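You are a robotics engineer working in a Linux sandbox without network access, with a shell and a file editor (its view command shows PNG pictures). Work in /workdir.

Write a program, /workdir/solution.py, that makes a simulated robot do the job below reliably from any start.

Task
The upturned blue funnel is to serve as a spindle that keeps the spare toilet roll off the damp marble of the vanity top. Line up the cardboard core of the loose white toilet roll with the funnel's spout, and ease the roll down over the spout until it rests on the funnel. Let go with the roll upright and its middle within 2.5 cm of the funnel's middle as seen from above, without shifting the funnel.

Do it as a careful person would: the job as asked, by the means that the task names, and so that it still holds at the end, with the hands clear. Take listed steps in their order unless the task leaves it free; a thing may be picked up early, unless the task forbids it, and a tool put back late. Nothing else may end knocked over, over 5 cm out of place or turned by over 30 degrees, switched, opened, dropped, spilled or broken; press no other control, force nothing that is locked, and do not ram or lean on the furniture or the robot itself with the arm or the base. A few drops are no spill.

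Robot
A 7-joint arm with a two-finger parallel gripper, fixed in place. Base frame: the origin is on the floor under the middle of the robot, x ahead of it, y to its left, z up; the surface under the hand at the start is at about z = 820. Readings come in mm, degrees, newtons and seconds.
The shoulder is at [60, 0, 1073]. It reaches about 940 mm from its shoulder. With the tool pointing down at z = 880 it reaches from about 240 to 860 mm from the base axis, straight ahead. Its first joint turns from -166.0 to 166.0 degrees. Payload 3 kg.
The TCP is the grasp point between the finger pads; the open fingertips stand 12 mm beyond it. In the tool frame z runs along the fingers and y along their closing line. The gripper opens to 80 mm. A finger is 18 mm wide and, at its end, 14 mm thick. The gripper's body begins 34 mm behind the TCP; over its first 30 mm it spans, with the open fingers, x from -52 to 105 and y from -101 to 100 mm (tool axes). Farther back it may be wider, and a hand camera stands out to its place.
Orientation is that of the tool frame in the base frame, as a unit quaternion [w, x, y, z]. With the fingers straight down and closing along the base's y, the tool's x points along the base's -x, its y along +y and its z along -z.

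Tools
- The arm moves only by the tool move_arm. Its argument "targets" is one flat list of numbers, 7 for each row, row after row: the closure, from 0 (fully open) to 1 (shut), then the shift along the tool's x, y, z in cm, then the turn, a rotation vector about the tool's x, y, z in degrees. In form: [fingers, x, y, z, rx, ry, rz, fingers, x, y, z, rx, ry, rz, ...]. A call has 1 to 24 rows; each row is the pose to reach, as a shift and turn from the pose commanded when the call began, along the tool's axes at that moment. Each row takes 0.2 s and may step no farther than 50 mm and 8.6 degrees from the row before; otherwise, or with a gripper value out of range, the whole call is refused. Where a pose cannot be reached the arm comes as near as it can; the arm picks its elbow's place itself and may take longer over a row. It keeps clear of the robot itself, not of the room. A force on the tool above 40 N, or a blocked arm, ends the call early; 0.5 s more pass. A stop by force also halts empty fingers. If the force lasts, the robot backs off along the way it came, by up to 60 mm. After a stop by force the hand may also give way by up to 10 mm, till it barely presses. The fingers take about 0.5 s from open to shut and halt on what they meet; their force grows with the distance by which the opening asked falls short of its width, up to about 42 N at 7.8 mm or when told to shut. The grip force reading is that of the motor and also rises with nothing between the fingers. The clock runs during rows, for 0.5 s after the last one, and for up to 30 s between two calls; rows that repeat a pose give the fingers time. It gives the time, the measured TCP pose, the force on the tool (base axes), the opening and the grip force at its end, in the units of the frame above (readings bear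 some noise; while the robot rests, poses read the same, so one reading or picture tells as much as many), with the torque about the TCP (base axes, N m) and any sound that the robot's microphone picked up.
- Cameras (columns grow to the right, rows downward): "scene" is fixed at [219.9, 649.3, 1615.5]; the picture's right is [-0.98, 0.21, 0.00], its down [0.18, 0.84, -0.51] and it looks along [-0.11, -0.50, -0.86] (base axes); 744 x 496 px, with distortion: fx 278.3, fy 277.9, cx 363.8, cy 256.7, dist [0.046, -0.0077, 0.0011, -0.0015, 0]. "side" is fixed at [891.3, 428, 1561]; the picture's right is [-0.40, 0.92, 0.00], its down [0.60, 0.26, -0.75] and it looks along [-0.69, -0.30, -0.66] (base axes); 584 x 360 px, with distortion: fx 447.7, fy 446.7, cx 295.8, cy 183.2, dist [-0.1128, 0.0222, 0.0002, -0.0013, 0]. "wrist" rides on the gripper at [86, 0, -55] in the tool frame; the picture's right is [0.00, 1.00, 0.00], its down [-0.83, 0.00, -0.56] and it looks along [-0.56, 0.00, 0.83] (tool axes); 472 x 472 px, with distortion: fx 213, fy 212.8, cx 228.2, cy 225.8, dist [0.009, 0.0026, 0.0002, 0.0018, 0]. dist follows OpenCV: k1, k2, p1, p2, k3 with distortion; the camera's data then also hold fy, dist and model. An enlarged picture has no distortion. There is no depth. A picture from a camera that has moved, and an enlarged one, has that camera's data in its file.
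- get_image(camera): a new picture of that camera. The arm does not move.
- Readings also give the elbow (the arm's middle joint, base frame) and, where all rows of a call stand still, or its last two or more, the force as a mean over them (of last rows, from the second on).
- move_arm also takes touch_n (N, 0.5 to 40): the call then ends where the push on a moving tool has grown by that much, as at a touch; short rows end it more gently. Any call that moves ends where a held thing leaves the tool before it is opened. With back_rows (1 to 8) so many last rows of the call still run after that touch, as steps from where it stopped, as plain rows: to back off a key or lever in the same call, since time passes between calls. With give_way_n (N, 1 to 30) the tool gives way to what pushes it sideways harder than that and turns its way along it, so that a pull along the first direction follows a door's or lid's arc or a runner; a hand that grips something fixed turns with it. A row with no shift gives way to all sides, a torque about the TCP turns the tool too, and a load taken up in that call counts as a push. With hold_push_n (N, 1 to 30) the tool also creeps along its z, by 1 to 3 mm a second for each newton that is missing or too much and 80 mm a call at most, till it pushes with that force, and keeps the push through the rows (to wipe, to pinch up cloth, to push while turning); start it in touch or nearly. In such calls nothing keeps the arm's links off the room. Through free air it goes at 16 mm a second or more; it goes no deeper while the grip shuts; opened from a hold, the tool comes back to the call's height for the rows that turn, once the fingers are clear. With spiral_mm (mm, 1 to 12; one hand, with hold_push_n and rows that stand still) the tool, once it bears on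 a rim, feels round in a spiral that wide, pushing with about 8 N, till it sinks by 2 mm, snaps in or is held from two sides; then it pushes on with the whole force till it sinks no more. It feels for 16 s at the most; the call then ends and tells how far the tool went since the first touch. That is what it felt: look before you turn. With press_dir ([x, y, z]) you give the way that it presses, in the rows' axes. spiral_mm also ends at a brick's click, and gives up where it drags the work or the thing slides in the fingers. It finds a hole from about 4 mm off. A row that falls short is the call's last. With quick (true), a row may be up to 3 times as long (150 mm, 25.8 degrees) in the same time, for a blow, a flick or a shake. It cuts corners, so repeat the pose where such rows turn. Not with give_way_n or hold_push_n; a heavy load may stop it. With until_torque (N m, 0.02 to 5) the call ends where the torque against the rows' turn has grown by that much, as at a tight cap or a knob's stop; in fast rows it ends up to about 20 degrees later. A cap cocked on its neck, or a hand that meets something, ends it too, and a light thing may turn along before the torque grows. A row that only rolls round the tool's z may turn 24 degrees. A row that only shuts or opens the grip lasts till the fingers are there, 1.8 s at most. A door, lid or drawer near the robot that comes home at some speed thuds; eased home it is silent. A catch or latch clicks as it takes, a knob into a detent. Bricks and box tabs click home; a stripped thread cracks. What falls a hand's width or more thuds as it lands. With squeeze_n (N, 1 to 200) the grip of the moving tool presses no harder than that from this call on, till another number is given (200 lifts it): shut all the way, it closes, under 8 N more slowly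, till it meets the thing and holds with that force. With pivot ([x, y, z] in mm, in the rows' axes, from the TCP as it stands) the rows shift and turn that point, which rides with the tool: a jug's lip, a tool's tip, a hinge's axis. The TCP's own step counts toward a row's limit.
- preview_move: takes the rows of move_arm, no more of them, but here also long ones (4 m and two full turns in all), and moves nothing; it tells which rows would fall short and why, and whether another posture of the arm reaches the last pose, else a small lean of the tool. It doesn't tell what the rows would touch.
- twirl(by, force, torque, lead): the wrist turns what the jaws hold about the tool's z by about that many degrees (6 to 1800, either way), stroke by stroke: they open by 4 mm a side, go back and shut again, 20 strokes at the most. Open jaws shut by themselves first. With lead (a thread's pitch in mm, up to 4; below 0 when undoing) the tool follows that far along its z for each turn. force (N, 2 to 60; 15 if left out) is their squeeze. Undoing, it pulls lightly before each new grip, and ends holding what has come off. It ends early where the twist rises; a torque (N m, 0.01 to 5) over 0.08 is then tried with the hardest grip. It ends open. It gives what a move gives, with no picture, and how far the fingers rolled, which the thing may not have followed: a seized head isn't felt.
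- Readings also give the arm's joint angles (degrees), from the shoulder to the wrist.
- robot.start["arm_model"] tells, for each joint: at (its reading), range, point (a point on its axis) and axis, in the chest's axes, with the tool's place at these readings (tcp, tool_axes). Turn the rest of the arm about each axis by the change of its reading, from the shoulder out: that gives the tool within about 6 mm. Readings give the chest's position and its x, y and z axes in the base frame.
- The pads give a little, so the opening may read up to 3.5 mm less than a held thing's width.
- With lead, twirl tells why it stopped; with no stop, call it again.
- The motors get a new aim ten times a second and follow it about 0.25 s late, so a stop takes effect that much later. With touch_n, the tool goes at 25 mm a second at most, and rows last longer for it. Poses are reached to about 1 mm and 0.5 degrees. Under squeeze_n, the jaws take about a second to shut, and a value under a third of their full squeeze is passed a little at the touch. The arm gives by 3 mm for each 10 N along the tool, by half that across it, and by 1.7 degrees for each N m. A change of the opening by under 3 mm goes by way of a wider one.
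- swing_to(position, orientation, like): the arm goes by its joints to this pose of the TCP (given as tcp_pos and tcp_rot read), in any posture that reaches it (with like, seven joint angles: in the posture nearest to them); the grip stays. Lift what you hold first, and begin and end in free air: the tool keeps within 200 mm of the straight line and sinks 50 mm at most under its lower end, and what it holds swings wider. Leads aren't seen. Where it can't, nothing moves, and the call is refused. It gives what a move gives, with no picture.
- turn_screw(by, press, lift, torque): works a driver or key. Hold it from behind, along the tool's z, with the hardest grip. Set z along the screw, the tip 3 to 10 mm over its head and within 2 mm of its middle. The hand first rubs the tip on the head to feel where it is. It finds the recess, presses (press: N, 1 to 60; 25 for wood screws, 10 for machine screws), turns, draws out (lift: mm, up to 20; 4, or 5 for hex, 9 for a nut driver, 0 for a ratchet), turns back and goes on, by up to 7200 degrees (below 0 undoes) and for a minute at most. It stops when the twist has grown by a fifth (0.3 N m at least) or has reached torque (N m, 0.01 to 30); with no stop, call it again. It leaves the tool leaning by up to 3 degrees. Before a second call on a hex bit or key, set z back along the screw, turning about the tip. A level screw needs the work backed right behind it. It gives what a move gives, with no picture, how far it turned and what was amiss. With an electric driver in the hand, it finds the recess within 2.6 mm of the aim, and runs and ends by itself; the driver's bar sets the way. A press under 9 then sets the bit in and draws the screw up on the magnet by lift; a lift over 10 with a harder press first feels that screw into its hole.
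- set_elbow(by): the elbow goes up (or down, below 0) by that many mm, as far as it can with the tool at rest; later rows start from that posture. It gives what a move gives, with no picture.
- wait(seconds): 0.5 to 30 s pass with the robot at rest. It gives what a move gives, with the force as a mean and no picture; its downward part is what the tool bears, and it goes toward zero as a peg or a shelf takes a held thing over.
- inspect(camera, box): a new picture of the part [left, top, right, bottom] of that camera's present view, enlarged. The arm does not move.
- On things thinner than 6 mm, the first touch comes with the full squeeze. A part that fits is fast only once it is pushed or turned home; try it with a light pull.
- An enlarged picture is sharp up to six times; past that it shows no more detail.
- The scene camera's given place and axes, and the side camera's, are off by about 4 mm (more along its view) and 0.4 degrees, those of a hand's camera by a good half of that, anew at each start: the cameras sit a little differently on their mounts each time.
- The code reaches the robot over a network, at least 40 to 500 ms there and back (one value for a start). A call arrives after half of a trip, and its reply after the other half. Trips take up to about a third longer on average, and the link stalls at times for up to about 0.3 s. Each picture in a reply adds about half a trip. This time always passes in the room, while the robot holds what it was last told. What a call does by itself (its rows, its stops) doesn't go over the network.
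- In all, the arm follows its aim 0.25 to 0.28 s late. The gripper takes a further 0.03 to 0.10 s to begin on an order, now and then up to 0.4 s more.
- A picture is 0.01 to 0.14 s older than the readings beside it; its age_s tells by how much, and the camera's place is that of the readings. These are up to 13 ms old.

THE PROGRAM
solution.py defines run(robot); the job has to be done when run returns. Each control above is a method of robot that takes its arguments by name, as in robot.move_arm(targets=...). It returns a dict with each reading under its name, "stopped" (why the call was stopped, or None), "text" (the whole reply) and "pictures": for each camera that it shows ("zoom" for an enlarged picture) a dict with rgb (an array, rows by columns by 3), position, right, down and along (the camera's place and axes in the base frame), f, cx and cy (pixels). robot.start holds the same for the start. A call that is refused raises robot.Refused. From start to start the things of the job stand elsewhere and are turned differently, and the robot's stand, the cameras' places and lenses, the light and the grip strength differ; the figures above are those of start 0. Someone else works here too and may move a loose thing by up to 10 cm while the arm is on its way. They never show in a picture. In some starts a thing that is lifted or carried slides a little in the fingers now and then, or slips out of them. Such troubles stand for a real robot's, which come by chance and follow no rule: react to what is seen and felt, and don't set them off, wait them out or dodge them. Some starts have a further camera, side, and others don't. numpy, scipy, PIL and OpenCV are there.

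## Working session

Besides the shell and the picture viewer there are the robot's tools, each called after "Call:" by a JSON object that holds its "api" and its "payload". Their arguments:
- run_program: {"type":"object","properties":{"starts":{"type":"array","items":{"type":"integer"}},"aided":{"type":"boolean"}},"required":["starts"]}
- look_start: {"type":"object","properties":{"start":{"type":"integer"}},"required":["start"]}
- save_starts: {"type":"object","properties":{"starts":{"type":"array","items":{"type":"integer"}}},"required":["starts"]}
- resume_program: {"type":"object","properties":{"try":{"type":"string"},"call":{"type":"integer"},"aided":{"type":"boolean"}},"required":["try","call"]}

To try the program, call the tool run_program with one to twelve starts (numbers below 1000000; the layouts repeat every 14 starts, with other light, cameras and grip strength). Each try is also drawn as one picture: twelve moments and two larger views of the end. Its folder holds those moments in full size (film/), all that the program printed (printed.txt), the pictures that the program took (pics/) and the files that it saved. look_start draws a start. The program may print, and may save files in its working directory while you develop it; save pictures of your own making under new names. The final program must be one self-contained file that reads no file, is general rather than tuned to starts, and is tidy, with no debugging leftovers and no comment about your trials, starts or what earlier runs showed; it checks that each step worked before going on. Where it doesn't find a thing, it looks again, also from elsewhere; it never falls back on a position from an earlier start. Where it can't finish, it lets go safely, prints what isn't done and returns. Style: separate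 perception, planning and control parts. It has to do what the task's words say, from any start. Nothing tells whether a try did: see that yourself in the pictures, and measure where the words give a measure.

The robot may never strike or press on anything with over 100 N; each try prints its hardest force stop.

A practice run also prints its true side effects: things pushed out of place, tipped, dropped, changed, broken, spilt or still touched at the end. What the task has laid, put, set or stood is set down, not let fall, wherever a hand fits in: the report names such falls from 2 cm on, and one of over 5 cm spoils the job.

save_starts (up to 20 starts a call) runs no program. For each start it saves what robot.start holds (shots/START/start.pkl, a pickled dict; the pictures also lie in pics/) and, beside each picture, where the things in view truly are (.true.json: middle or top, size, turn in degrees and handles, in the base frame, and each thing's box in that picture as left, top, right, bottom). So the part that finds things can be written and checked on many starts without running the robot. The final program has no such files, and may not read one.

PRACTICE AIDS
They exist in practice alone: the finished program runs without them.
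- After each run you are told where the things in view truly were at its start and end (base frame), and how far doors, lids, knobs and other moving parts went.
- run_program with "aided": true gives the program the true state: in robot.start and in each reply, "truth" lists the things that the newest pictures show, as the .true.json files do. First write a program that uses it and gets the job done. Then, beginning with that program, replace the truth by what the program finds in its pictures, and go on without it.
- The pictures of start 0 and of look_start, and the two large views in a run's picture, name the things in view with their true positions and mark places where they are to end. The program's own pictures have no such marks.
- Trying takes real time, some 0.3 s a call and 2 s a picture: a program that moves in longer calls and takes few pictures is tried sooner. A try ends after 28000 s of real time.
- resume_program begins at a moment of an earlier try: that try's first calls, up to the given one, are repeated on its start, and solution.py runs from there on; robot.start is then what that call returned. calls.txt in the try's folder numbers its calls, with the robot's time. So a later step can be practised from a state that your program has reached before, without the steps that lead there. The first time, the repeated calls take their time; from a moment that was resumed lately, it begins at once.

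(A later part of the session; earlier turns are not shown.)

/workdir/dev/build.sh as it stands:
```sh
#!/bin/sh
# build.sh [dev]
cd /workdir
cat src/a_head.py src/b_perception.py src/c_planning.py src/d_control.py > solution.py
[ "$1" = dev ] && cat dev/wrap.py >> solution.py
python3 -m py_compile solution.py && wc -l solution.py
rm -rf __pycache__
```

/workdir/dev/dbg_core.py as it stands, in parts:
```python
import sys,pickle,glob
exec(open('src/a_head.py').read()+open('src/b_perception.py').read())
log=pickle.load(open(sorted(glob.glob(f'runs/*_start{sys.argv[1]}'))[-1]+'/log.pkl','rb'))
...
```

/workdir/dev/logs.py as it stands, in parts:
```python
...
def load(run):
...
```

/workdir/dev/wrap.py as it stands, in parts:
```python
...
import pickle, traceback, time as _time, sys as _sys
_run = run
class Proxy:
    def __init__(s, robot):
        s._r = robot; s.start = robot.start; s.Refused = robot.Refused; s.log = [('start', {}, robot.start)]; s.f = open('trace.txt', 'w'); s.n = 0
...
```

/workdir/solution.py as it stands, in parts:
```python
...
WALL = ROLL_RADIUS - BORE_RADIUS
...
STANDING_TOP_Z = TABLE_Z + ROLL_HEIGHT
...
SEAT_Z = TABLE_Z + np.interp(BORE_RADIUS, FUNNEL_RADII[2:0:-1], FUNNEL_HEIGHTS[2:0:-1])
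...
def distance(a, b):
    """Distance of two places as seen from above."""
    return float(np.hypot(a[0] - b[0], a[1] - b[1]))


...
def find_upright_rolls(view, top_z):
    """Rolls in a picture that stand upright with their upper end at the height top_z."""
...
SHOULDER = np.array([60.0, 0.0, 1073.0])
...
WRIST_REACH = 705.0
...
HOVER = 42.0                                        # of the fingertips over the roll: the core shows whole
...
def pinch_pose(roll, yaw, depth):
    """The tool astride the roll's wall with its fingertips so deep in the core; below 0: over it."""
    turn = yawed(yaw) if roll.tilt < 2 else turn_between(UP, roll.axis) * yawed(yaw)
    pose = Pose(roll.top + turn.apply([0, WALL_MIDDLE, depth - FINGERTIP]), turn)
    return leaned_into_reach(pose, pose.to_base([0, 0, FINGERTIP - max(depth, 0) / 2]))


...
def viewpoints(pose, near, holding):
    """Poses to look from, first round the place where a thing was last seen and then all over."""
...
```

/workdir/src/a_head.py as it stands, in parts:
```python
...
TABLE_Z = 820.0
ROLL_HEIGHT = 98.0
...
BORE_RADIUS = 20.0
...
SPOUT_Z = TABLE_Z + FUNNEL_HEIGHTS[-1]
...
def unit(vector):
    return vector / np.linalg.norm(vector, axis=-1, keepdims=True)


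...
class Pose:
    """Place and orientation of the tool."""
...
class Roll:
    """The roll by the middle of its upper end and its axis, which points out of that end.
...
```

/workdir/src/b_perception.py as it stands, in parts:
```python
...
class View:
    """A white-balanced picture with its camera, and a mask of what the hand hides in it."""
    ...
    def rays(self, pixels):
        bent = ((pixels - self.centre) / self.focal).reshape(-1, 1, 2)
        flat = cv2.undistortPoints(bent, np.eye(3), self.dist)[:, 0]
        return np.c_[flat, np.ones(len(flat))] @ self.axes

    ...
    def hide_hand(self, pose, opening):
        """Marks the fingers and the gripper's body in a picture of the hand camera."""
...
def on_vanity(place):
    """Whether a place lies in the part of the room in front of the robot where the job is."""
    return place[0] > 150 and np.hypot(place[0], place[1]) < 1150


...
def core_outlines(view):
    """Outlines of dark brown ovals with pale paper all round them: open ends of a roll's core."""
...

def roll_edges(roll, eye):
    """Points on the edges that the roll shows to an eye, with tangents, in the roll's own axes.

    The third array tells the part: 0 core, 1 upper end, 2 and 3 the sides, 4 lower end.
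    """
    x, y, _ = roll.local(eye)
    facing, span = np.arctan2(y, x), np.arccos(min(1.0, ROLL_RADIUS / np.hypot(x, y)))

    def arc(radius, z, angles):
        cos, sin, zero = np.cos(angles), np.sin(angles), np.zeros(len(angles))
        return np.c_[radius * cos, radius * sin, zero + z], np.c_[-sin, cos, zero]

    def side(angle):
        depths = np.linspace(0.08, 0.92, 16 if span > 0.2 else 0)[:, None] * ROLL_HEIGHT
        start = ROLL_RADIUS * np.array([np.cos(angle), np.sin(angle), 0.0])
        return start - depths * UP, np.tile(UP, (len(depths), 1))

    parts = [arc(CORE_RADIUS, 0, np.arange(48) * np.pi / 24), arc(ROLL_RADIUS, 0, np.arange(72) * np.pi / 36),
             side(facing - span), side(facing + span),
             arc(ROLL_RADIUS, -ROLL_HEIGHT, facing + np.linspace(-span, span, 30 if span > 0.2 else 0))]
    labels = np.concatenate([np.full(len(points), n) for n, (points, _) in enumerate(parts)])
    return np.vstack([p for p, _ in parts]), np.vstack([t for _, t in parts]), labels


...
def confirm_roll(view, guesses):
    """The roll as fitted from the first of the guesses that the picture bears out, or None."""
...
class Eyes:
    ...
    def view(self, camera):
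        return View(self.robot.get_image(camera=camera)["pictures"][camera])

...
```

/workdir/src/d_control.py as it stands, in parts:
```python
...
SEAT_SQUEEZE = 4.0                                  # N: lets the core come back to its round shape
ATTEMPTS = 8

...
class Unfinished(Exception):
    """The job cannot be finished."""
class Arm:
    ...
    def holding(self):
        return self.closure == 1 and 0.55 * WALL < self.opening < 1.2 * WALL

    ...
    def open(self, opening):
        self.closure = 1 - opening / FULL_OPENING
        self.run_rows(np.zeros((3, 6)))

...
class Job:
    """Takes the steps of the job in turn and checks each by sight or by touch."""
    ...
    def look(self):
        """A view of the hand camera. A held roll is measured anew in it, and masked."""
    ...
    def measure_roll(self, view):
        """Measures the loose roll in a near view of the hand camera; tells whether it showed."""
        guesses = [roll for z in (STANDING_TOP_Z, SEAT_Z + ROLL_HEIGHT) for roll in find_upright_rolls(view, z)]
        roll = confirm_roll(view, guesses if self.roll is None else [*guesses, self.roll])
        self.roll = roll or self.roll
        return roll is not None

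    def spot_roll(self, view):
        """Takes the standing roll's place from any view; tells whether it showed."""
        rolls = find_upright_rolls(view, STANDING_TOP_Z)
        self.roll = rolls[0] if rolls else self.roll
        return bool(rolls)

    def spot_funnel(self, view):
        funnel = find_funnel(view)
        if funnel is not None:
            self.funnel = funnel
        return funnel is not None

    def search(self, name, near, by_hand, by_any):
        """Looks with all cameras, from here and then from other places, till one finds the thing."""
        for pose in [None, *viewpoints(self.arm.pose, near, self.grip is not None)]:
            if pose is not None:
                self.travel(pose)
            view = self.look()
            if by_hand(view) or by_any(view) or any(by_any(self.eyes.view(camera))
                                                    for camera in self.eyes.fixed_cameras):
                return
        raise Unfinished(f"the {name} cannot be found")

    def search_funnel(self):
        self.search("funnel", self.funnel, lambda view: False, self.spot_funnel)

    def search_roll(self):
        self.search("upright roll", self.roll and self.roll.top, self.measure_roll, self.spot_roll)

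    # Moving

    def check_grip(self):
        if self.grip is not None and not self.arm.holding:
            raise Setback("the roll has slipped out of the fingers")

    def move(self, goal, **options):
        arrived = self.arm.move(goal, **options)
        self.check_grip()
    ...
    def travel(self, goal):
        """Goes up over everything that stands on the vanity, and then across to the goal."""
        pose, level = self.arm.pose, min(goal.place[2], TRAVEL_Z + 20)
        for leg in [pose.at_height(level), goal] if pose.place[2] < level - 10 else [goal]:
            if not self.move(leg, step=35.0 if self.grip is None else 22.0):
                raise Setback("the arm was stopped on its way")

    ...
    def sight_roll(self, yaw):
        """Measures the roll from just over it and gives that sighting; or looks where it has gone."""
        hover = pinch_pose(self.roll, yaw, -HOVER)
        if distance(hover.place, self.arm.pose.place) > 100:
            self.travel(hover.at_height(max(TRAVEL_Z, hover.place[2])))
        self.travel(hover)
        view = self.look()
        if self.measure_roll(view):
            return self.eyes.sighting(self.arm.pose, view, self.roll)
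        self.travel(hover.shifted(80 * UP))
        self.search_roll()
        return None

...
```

```bash
cd /workdir && python3 - <<'EOF'
s=open('src/b_perception.py').read()
s=s.replace('''def roll_edges(''','''def guess_rolls(view):
    """Rolls at any height and slant that would show the cores' ovals; each oval allows two."""
    rolls = []
    for outline in core_outlines(view):
        x, y, z = unit(view.rays(outline)).T
        a, b, c, d, e, f = np.linalg.svd(np.c_[x * x, y * y, z * z, 2 * x * y, 2 * x * z, 2 * y * z], False)[2][-1]
        cone = np.array([[a, d, e], [d, b, f], [e, f, c]])
        (low, middle, high), vectors = np.linalg.eigh(cone * -np.sign(np.linalg.det(cone)))
        if not low < 0 < middle:
            continue
        ahead = vectors[:, 0] * np.sign(vectors[:, 0] @ view.axes[2]) * np.sqrt((middle - low) / (high - low))
        for aside in np.outer([1, -1], vectors[:, 2]) * np.sqrt((high - middle) / (high - low)):
            roll = Roll(view.origin + BORE_RADIUS * (low * aside + high * ahead) / np.sqrt(-low * high),
                        -(aside + ahead))
            if (on_vanity(roll.top) and TABLE_Z < roll.top[2] < SPOUT_Z + ROLL_HEIGHT
                    and all(np.linalg.norm(roll.bottom - other.bottom) > 8 for other in rolls)):
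                rolls.append(roll)
    return sorted(rolls, key=lambda roll: roll.tilt)


def roll_edges(''',1)
open('src/b_perception.py','w').write(s)
EOF
cat > dev/t_guess.py <<'EOF'
import sys,pickle,glob,time
exec(open('src/a_head.py').read()+open('src/b_perception.py').read())
def pose_of(r):
    w,x,y,z=r['tcp_rot']; return Pose(np.array(r['tcp_pos'],float),Rotation.from_quat([x,y,z,w]))
n=0;bad=0;E=[]
for d in sorted(glob.glob('runs/01[45]_start*')):
    log=pickle.load(open(d+'/log.pkl','rb'))
    for i,(name,kw,rep) in enumerate(log):
        if 'tcp_pos' in rep: r=rep
        if name!='get_image' or kw['camera']!='wrist' or r['width']<50 or r['tcp_pos'][2]<960: continue
        T=[t for t in rep['truth'] if t['name']=='toilet roll']
        v=View(rep['pictures']['wrist']); v.hide_hand(pose_of(r),r['width'])
        g=guess_rolls(v); roll=confirm_roll(v,g); n+=1
        if not T: 
            if roll: print('false',d,i)
            continue
        c=np.array(T[0]['centre'])
        if roll is None or np.linalg.norm(roll.middle-c)>14 or abs(roll.tilt-T[0]['tilt'])>2.5:
            bad+=1; print(d,i,r['tcp_pos'][2],len(g),[( (x.middle-c).round(),round(x.tilt)) for x in g[:2]],roll and ((roll.middle-c).round(),round(roll.tilt)))
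        else: E.append([*(g[0].middle-c),g[0].tilt,len(g)])
print(n,bad,np.mean(E,0).round(1),np.std(E,0).round(1))
EOF
python3 dev/t_guess.py
```

```text
runs/014_start79 4 971.5 0 [] None
runs/014_start79 7 1055.8 2 [(array([-4.,  2.,  2.]), 4), (array([  8., -14.,   5.]), 22)] (array([-4., -2., -1.]), 4)
runs/014_start85 4 973.3 0 [] None
runs/015_start94 4 970.9 0 [] None
123 4 [-1.4 -0.7  0.7  1.3  4.2] [3.4 2.7 5.4 0.9 1.4]
```

```bash
cd /workdir && python3 - <<'EOF'
s=open('src/d_control.py').read()
s=s.replace("0.55 * WALL < self.opening","0.72 * WALL < self.opening").replace("ATTEMPTS = 8","ATTEMPTS = 12")
s=s.replace('''        guesses = [roll for z in (STANDING_TOP_Z, SEAT_Z + ROLL_HEIGHT) for roll in find_upright_rolls(view, z)]
        roll = confirm_roll(view, guesses if self.roll is None else [*guesses, self.roll])
''','''        roll = confirm_roll(view, guess_rolls(view) + ([self.roll] if self.roll else []))
''')
a=s.index("    def search(self"); b=s.index("    # Moving")
s=s[:a]+'''    def views_round(self, near):
        """Views of all cameras, each with its name: from here, and then from other places."""
        for pose in [None, *viewpoints(self.arm.pose, near, self.grip is not None)]:
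            if pose is not None:
                self.travel(pose)
            yield "wrist", self.look()
            for camera in self.eyes.fixed_cameras:
                yield camera, self.eyes.view(camera)

    def search_funnel(self):
        if not any(self.spot_funnel(view) for _, view in self.views_round(self.funnel)):
            raise Unfinished("the funnel cannot be found")

    def search_roll(self):
        if not any((camera == "wrist" and self.measure_roll(view)) or self.spot_roll(view)
                   for camera, view in self.views_round(self.roll and self.roll.top)):
            raise Unfinished("the roll cannot be found")

'''+s[b:]
s=s.replace('''        hover = pinch_pose(self.roll, yaw, -HOVER)
''','''        if self.roll.tilt > MOST_SLANT:
            raise Unfinished("the roll has fallen over")
        hover = pinch_pose(self.roll, yaw, -HOVER)
''')
s=s.replace('''ATTEMPTS = 12
''','''MOST_SLANT = 35.0                                   # degrees, of a roll that can be taken from above
ATTEMPTS = 12
''')
open('src/d_control.py','w').write(s)
s=open('dev/wrap.py').read()
s=s.replace('''    try:
        _run(p)''','''    global WRIST_REACH
    rng = np.random.default_rng(int(abs(robot.start['tcp_pos'][0]) * 10))
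    mode = MODES[rng.integers(len(MODES))]
    if mode: print('test mode', mode)
    if 'noside' in mode: p.start = dict(p.start, pictures={k: v for k, v in p.start['pictures'].items() if k != 'side'})
    if 'nofixed' in mode: p.start = dict(p.start, pictures={'wrist': p.start['pictures']['wrist']})
    s0 = Job.survey
    def s1(job, pictures):
        global WRIST_REACH
        s0(job, pictures)
        if 'funnel' in mode:
            a = rng.uniform(-1.6, 1.6) + np.pi; off = rng.uniform(60, 100) * np.array([np.cos(a), np.sin(a), 0]); job.funnel = job.funnel + off; print('offset', off)
        if 'reach' in mode:
            far = max(distance(job.funnel, SHOULDER), distance(job.roll.top, SHOULDER)); WRIST_REACH = far - 100 - rng.uniform(25, 65); print('reach', round(WRIST_REACH), 'far', round(far))
        if 'blind' in mode: job.roll = job.funnel = None
    Job.survey = s1
    try:
        _run(p)''')
s=s.replace("_run = run\n","_run = run\nMODES = ['']\n")
open('dev/wrap.py','w').write(s)
EOF
dev/build.sh dev; sed -i "s/^MODES = .*/MODES = ['funnel noside', 'funnel nofixed', 'funnel nofixed', 'blind nofixed', 'reach', 'reach']/" solution.py
```

```text
984 solution.py
```

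Call:
{"api": "run_program", "payload": {"starts": [98,99,100,101,102,103,104,105,106,107,108,109], "aided": true}}

```text
start 98: the program ran to its end; ended at 75 s after 40 calls; force stops 0; side effects: none; picture: runs/016_start98/film.png
truly, at the start (base frame, mm): toilet roll middle [365.0, 348.0, 869.0], turned -118.0 degrees; funnel middle [516.0, 163.0, 882.0], turned 111.0 degrees
truly, at the end (base frame, mm): toilet roll middle [517.0, 154.0, 925.0], turned -127.0 degrees; funnel middle [520.0, 165.0, 882.0], turned 111.0 degrees; middle vanity drawer middle [417.0, 360.0, 733.0], slid to 0.0 (shut 0.0, open 300.0)
truly, parts that move: middle vanity drawer slides from 0 (shut) to 300 (open) mm: 0 at the start, 0 to 0 on the way, 0 at the end; right vanity drawer slides from 0 (shut) to 300 (open) mm: 0 at the start, 0 to 0 on the way, 0 at the end
test mode reach
reach 336 far 481
The roll rests on the funnel, 7 mm from its axis and 6 degrees from upright; the funnel has moved by 5 mm.

start 99: the program ran to its end; ended at 76 s after 42 calls; force stops 0; side effects: none; picture: runs/016_start99/film.png
truly, at the start (base frame, mm): toilet roll middle [521.0, 511.0, 869.0], turned 162.0 degrees; funnel middle [484.0, 111.0, 882.0], turned -53.0 degrees
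truly, at the end (base frame, mm): toilet roll middle [478.0, 118.0, 925.0], turned 161.0 degrees; funnel middle [484.0, 111.0, 882.0], turned -52.0 degrees; middle vanity drawer middle [467.0, 310.0, 733.0], slid to 0.0 (shut 0.0, open 300.0)
truly, parts that move: middle vanity drawer slides from 0 (shut) to 300 (open) mm: 0 at the start, 0 to 0 on the way, 0 at the end; left vanity drawer slides from 0 (shut) to 220 (open) mm: 0 at the start, 0 to 0 on the way, 0 at the end; right vanity drawer slides from 0 (shut) to 300 (open) mm: 0 at the start, 0 to 0 on the way, 0 at the end
test mode blind nofixed
The roll rests on the funnel, 1 mm from its axis and 1 degrees from upright; the funnel has moved by 1 mm.

start 100: the program ran to its end; ended at 83 s after 39 calls; force stops 0; side effects: none; picture: runs/016_start100/film.png
truly, at the start (base frame, mm): toilet roll middle [476.0, 580.0, 869.0], turned 5.0 degrees; funnel middle [552.0, 82.0, 882.0], turned -161.0 degrees
truly, at the end (base frame, mm): toilet roll middle [561.0, 84.0, 926.0], turned 5.0 degrees; funnel middle [552.0, 81.0, 882.0], turned -161.0 degrees; middle vanity drawer middle [467.0, 310.0, 733.0], slid to 0.0 (shut 0.0, open 300.0)
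truly, parts that move: left vanity drawer slides from 0 (shut) to 220 (open) mm: 0 at the start, 0 to 0 on the way, 0 at the end; middle vanity drawer slides from 0 (shut) to 300 (open) mm: 0 at the start, 0 to 0 on the way, 0 at the end; right vanity drawer slides from 0 (shut) to 300 (open) mm: 0 at the start, 0 to 0 on the way, 0 at the end
test mode funnel noside
offset [-91.9 -28.    0. ]
The roll rests on the funnel, 1 mm from its axis and 0 degrees from upright; the funnel has moved by 1 mm.

start 101: the program ran to its end; ended at 76 s after 38 calls; force stops 0; side effects: none; picture: runs/016_start101/film.png
truly, at the start (base frame, mm): toilet roll middle [467.0, 569.0, 869.0], turned -2.0 degrees; funnel middle [478.0, 406.0, 882.0], turned 168.0 degrees
truly, at the end (base frame, mm): toilet roll middle [490.0, 405.0, 926.0], turned -5.0 degrees; funnel middle [479.0, 406.0, 882.0], turned 168.0 degrees; middle vanity drawer middle [467.0, 310.0, 733.0], slid to 0.0 (shut 0.0, open 300.0)
truly, parts that move: left vanity drawer slides from 0 (shut) to 220 (open) mm: 0 at the start, 0 to 0 on the way, 0 at the end; middle vanity drawer slides from 0 (shut) to 300 (open) mm: 0 at the start, 0 to 0 on the way, 0 at the end
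test mode reach
reach 540 far 695
The roll rests on the funnel, 1 mm from its axis and 1 degrees from upright; the funnel has moved by 3 mm.

start 102: the program ran to its end; ended at 85 s after 57 calls; force stops 0; side effects: none; picture: runs/016_start102/film.png
truly, at the start (base frame, mm): toilet roll middle [538.0, 437.0, 869.0], turned -175.0 degrees; funnel middle [620.0, 179.0, 882.0], turned -179.0 degrees
truly, at the end (base frame, mm): toilet roll middle [629.0, 178.0, 926.0], turned -164.0 degrees; funnel middle [620.0, 178.0, 882.0], turned -179.0 degrees; middle vanity drawer middle [517.0, 310.0, 733.0], slid to 0.0 (shut 0.0, open 300.0)
truly, parts that move: middle vanity drawer slides from 0 (shut) to 300 (open) mm: 0 at the start, 0 to 0 on the way, 0 at the end; left vanity drawer slides from 0 (shut) to 220 (open) mm: 0 at the start, 0 to 0 on the way, 0 at the end
test mode funnel nofixed
offset [-61.4  27.4   0. ]
Setback: the roll has slipped out of the fingers.
The roll rests on the funnel, 0 mm from its axis and 1 degrees from upright; the funnel has moved by 2 mm.

start 103: the program ran to its end; ended at 87 s after 55 calls; force stops 0; side effects: none; picture: runs/016_start103/film.png
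truly, at the start (base frame, mm): toilet roll middle [544.0, 599.0, 869.0], turned -88.0 degrees; funnel middle [615.0, 344.0, 882.0], turned -153.0 degrees; middle vanity drawer middle [517.0, 360.0, 733.0], slid to 0.0 (shut 0.0, open 300.0)
truly, at the end (base frame, mm): toilet roll middle [626.0, 349.0, 925.0], turned -93.0 degrees; funnel middle [616.0, 345.0, 882.0], turned -152.0 degrees; middle vanity drawer middle [517.0, 360.0, 733.0], slid to 0.0 (shut 0.0, open 300.0)
truly, parts that move: middle vanity drawer slides from 0 (shut) to 300 (open) mm: 0 at the start, 0 to 0 on the way, 0 at the end; left vanity drawer slides from 0 (shut) to 220 (open) mm: 0 at the start, 0 to 0 on the way, 0 at the end
test mode reach
reach 636 far 771
Setback: the roll has slipped out of the fingers.
The roll rests on the funnel, 1 mm from its axis and 1 degrees from upright; the funnel has moved by 2 mm.

start 104: the program ran to its end; ended at 68 s after 38 calls; force stops 0; side effects: none; picture: runs/016_start104/film.png
truly, at the start (base frame, mm): toilet roll middle [385.0, 487.0, 869.0], turned 110.0 degrees; funnel middle [495.0, 217.0, 882.0], turned 89.0 degrees
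truly, at the end (base frame, mm): toilet roll middle [496.0, 208.0, 925.0], turned 116.0 degrees; funnel middle [496.0, 218.0, 882.0], turned 88.0 degrees; middle vanity drawer middle [417.0, 260.0, 733.0], slid to 0.0 (shut 0.0, open 300.0)
truly, parts that move: middle vanity drawer slides from 0 (shut) to 300 (open) mm: 0 at the start, 0 to 0 on the way, 0 at the end; left vanity drawer slides from 0 (shut) to 220 (open) mm: 0 at the start, 0 to 0 on the way, 0 at the end
test mode reach
reach 447 far 583
The roll rests on the funnel, 1 mm from its axis and 0 degrees from upright; the funnel has moved by 1 mm.

start 105: the program ran to its end; ended at 66 s after 38 calls; force stops 0; side effects: none; picture: runs/016_start105/film.png
truly, at the start (base frame, mm): toilet roll middle [592.0, 307.0, 869.0], turned 38.0 degrees; funnel middle [521.0, 119.0, 882.0], turned 146.0 degrees; middle vanity drawer middle [467.0, 260.0, 733.0], slid to 0.0 (shut 0.0, open 300.0); soap box middle [520.0, 564.0, 837.0], turned -90.0 degrees
truly, at the end (base frame, mm): toilet roll middle [529.0, 115.0, 926.0], turned 35.0 degrees; funnel middle [520.0, 121.0, 882.0], turned 147.0 degrees
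truly, parts that move: middle vanity drawer slides from 0 (shut) to 300 (open) mm: 0 at the start, 0 to 0 on the way, 0 at the end
test mode funnel noside
offset [-29.5 -94.9   0. ]
The roll rests on the funnel, 1 mm from its axis and 0 degrees from upright; the funnel has moved by 1 mm.

start 106: the program ran to its end; ended at 67 s after 38 calls; force stops 0; side effects: none; picture: runs/016_start106/film.png
truly, at the start (base frame, mm): toilet roll middle [579.0, 511.0, 869.0], turned 84.0 degrees; funnel middle [600.0, 128.0, 882.0], turned 98.0 degrees
truly, at the end (base frame, mm): toilet roll middle [603.0, 118.0, 926.0], turned 84.0 degrees; funnel middle [600.0, 128.0, 882.0], turned 98.0 degrees
truly, parts that move: middle vanity drawer slides from 0 (shut) to 300 (open) mm: 0 at the start, 0 to 0 on the way, 0 at the end; left vanity drawer slides from 0 (shut) to 220 (open) mm: 0 at the start, 0 to 0 on the way, 0 at the end
test mode reach
reach 595 far 727
The roll rests on the funnel, 1 mm from its axis and 1 degrees from upright; the funnel has moved by 1 mm.

start 107: the program ran to its end; ended at 65 s after 40 calls; force stops 0; side effects: none; picture: runs/016_start107/film.png
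truly, at the start (base frame, mm): toilet roll middle [504.0, 339.0, 869.0], turned 143.0 degrees; funnel middle [470.0, -22.0, 882.0], turned -136.0 degrees; right vanity drawer middle [466.0, -229.0, 732.0], slid to 0.0 (shut 0.0, open 300.0)
truly, at the end (base frame, mm): toilet roll middle [475.0, -16.0, 925.0], turned 134.0 degrees; funnel middle [470.0, -22.0, 882.0], turned -136.0 degrees; right vanity drawer middle [466.0, -229.0, 732.0], slid to 0.0 (shut 0.0, open 300.0)
truly, parts that move: right vanity drawer slides from 0 (shut) to 300 (open) mm: 0 at the start, 0 to 0 on the way, 0 at the end; middle vanity drawer slides from 0 (shut) to 300 (open) mm: 0 at the start, 0 to 0 on the way, 0 at the end
test mode funnel nofixed
offset [-23.5 -55.5   0. ]
The roll rests on the funnel, 2 mm from its axis and 2 degrees from upright; the funnel has moved by 1 mm.

start 108: the program ran to its end; ended at 68 s after 37 calls; force stops 0; side effects: none; picture: runs/016_start108/film.png
truly, at the start (base frame, mm): toilet roll middle [443.0, 413.0, 869.0], turned -128.0 degrees; funnel middle [506.0, 154.0, 882.0], turned 121.0 degrees
truly, at the end (base frame, mm): toilet roll middle [511.0, 145.0, 926.0], turned -131.0 degrees; funnel middle [506.0, 155.0, 882.0], turned 121.0 degrees; middle vanity drawer middle [467.0, 360.0, 733.0], slid to 0.0 (shut 0.0, open 300.0)
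truly, parts that move: middle vanity drawer slides from 0 (shut) to 300 (open) mm: 0 at the start, 0 to 0 on the way, 0 at the end; left vanity drawer slides from 0 (shut) to 220 (open) mm: 0 at the start, 0 to 0 on the way, 0 at the end; right vanity drawer slides from 0 (shut) to 300 (open) mm: 0 at the start, 0 to 0 on the way, 0 at the end
test mode funnel noside
offset [-50.9 -67.3   0. ]
The roll rests on the funnel, 2 mm from its axis and 1 degrees from upright; the funnel has moved by 0 mm.

start 109: the program ran to its end; ended at 86 s after 55 calls; force stops 0; side effects: none; picture: runs/016_start109/film.png
truly, at the start (base frame, mm): toilet roll middle [514.0, 570.0, 869.0], turned 168.0 degrees; funnel middle [605.0, 100.0, 882.0], turned 103.0 degrees
truly, at the end (base frame, mm): toilet roll middle [606.0, 89.0, 925.0], turned 163.0 degrees; funnel middle [605.0, 100.0, 882.0], turned 103.0 degrees; middle vanity drawer middle [517.0, 260.0, 733.0], slid to 0.0 (shut 0.0, open 300.0)
truly, parts that move: left vanity drawer slides from 0 (shut) to 220 (open) mm: 0 at the start, 0 to 0 on the way, 0 at the end; middle vanity drawer slides from 0 (shut) to 300 (open) mm: 0 at the start, 0 to 0 on the way, 0 at the end
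test mode funnel nofixed
offset [-2.4 72.4  0. ]
Setback: the roll has slipped out of the fingers.
The roll rests on the funnel, 2 mm from its axis and 1 degrees from upright; the funnel has moved by 0 mm.
```

```bash
cd /workdir && sed -i 's/if 20<r\[.width.\]<40:/if 26<r["width"]<35.5:/' dev/summ.py; python3 dev/summ.py 016; tail -50 runs/016_start98/trace.txt | cut -c1-200
```

```text
016_start98 calls 41 tilt 6 rollNone 0 funNone 0 ['[2.5 0.  1.5]']
016_start99 calls 43 tilt 1 rollNone 1 funNone 0 ['[-1.   0.   1.9]']
016_start100 calls 40 tilt 1 rollNone 0 funNone 0 ['[-2.9 -0.7  3.6]']
016_start101 calls 39 tilt 1 rollNone 0 funNone 0 ['[ 0.3 -0.2  1.1]'] 17:slide3(depth 25, tilt 3)
016_start102 calls 58 tilt 1 rollNone 0 funNone 2 ['[-1.6 -0.7  3.7]'] 17:STOP 2: the held thing left the tool; t z1055
016_start103 calls 56 tilt 1 rollNone 0 funNone 0 ['[-2.4  1.4  4.9]'] 17:STOP 1: the held thing left the tool; t z1058
016_start104 calls 39 tilt 0 rollNone 0 funNone 0 ['[ 1.1 -2.5  0.7]'] 3:toil moved [ 16. -59.   0.]
016_start105 calls 39 tilt 0 rollNone 0 funNone 0 ['[ 1.7  0.3 -1. ]']
016_start106 calls 39 tilt 1 rollNone 0 funNone 0 ['[0.6 1.  0.3]'] 25:slide2(depth 24, tilt 0)
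016_start107 calls 41 tilt 2 rollNone 1 funNone 0 ['[-0.1 -1.1  3.5]']
016_start108 calls 38 tilt 1 rollNone 0 funNone 0 ['[-1.7 -0.2  4.1]'] 13:slide6(depth 19, tilt 1)
016_start109 calls 56 tilt 1 rollNone 1 funNone 0 ['[-1.9  1.6  4.1]'] 20:STOP 0: the held thing left the tool; t z1053
11 move pick_up {'touch_n': 4.0} t 23.4 [337.1, 322.4, 905.0] yaw 130 w 60.1 [0.3, 0.3, -0.1] 
12 img wrist look<pick_up toil[365.0, 348.0, 869.0]y-118.0t0 funn[516.0, 163.0, 882.0]y111.0t0
      roll mid [365.1 347.2 869.8] bottom [365.4 347.2 820.8] tilt 0.3 sq 1.00 of 1
13 move squeeze<pick_up {'squeeze_n': 25.0} t 26.1 [337.1, 322.6, 905.1] yaw 130 w 31.5 [0.0, 0.5, -0.1] 
14 move pick_up  t 28.4 [336.4, 320.7, 918.9] yaw 130 w 30.9 [0.2, -0.7, -1.4] 
15 img wrist look<pick_up toil[365.0, 344.0, 884.0]y-120.0t1 funn[516.0, 163.0, 882.0]y111.0t0
      roll mid [360.3 339.1 885.6] bottom [359.6 339.7 836.6] tilt 1.1 sq 0.84 of 12
16 move travel<line_up_over_spout<seat  t 32.1 [305.6, 286.2, 1044.0] yaw 130 w 30.9 [0.4, -0.2, -1.3] 
17 move travel<line_up_over_spout<seat  t 35.8 [459.2, 153.2, 1046.5] yaw 120 w 30.9 [-0.9, 0.1, -1.6] 
18 img wrist look<line_up_over_spout<seat toil[499.0, 173.0, 1020.0]y-130.0t14 funn[516.0, 163.0, 882.0]y111.0t0
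      roll mid [ 492.9  168.4 1021. ] bottom [503.2 172.  973.2] tilt 12.8 sq 0.84 of 12
      funnel [521.  152.4 820. ]
19 move travel<line_up_over_spout<seat  t 38.9 [474.3, 133.3, 1042.1] yaw 120 w 30.9 [0.2, -0.1, -2.0] 
20 img wrist look<line_up_over_spout<seat toil[514.0, 153.0, 1016.0]y-130.0t14 funn[516.0, 163.0, 882.0]y111.0t0
      roll mid [ 507.7  148.8 1016.9] bottom [518.1 152.7 969.1] tilt 13.0 sq 0.84 of 12
      funnel [520.8 153.1 820. ]
21 move lower_over_spout<seat {'touch_n': 2.5} t 41.9 [478.1, 132.5, 1023.9] yaw 120 w 30.9 [0.5, -0.6, -0.8] 
22 img wrist look<lined_up<lower_over_spout<seat toil[517.0, 152.0, 997.0]y-130.0t12 funn[516.0, 163.0, 882.0]y111.0t0
      roll mid [511.1 147.7 997.5] bottom [520.1 150.9 949.4] tilt 11.3 sq 0.84 of 12
      funnel [520.6 153.1 820. ]
23 move lower_over_spout<seat {'touch_n': 2.5} t 45.2 [481.0, 135.3, 1000.4] yaw 121 w 30.9 [0.4, 0.3, -0.5] 
24 img wrist look<lined_up<lower_over_spout<seat toil[520.0, 155.0, 973.0]y-129.0t12 funn[516.0, 163.0, 882.0]y111.0t0
      roll mid [513.4 150.5 973.5] bottom [521.8 153.8 925.4] tilt 10.7 sq 0.84 of 12
      funnel [520.5 152.6 820. ]
25 move lower_over_spout<seat {'touch_n': 2.5} t 48.8 [481.3, 135.5, 966.1] yaw 121 w 30.9 [-0.9, -1.5, -0.8] 
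26 img wrist look<lined_up<lower_over_spout<seat toil[519.0, 155.0, 937.0]y-129.0t10 funn[516.0, 163.0, 882.0]y111.0t0
      roll mid [512.9 150.6 938.2] bottom [520.  153.2 889.8] tilt 8.8 sq 0.84 of 12
      funnel [520.2 152.8 820. ]
27 move squeeze<touch_down<seat {'squeeze_n': 4.0} t 51.4 [481.3, 135.5, 966.1] yaw 121 w 33.0 [0.4, -0.8, -1.3] 
28 img wrist look<lined_up<touch_down<seat toil[519.0, 156.0, 937.0]y-128.0t10 funn[517.0, 164.0, 882.0]y111.0t0
      roll mid [515.4 152.9 937.6] bottom [522.6 155.3 889.2] tilt 8.9 sq 0.91 of 12
      funnel [521.3 153.3 820. ]
29 move touch_down<seat  t 54.3 [480.9, 133.4, 967.4] yaw 121 w 33.5 [0.5, 2.0, -0.8] 
30 move touch_down<seat {'touch_n': 1.5} t 56.8 [481.8, 133.3, 961.2] yaw 121 w 33.4 [-0.4, 0.4, -1.0] stopped in row 8: the force on the tool changed by as much as was aske
31 img wrist look<lined_up<touch_down<seat toil[518.0, 154.0, 931.0]y-128.0t9 funn[518.0, 165.0, 882.0]y112.0t0
      roll mid [515.2 151.2 932.1] bottom [521.5 153.7 883.6] tilt 7.9 sq 0.92 of 12
      funnel [522.3 154.  820. ]
32 move touch_down<seat {'touch_n': 1.5} t 59.5 [481.7, 133.3, 958.8] yaw 121 w 33.4 [-0.1, -0.6, -0.9] stopped in row 5: the force on the tool changed by as much as was aske
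33 img wrist look<lined_up<touch_down<seat toil[518.0, 154.0, 929.0]y-128.0t9 funn[520.0, 165.0, 882.0]y111.0t0
      roll mid [515.6 151.3 929.7] bottom [521.8 153.9 881.1] tilt 7.9 sq 0.92 of 12
      funnel [524.1 154.6 820. ]
34 move open<let_go  t 63.0 [482.0, 133.5, 958.9] yaw 121 w 38.3 [-0.1, -0.1, -0.1] 
35 move let_go {'touch_n': 1.5} t 64.8 [480.5, 131.4, 958.0] yaw 122 w 38.3 [-0.1, 0.4, -0.8] 
36 move open<free_hand<let_go  t 66.5 [480.5, 131.4, 958.0] yaw 122 w 60.2 [0.0, 0.3, -0.6] 
37 move free_hand<let_go  t 69.5 [479.0, 132.5, 994.0] yaw 122 w 60.2 [-0.3, -0.5, 0.3] 
38 move free_hand<let_go  t 71.6 [462.8, 127.2, 1045.5] yaw 122 w 60.2 [0.2, -0.6, 0.1] 
39 img wrist look<check_result toil[517.0, 154.0, 925.0]y-127.0t6 funn[520.0, 165.0, 882.0]y111.0t0
      roll mid [518.  153.1 924.8] bottom [522.6 154.6 876.1] tilt 5.6 sq 1.00 of 1
      funnel [524.7 154.4 820. ]
40 move check_result  t 75.0 [421.7, 114.1, 1105.2] yaw 122 w 60.2 [0.3, 0.3, 0.4] 
```

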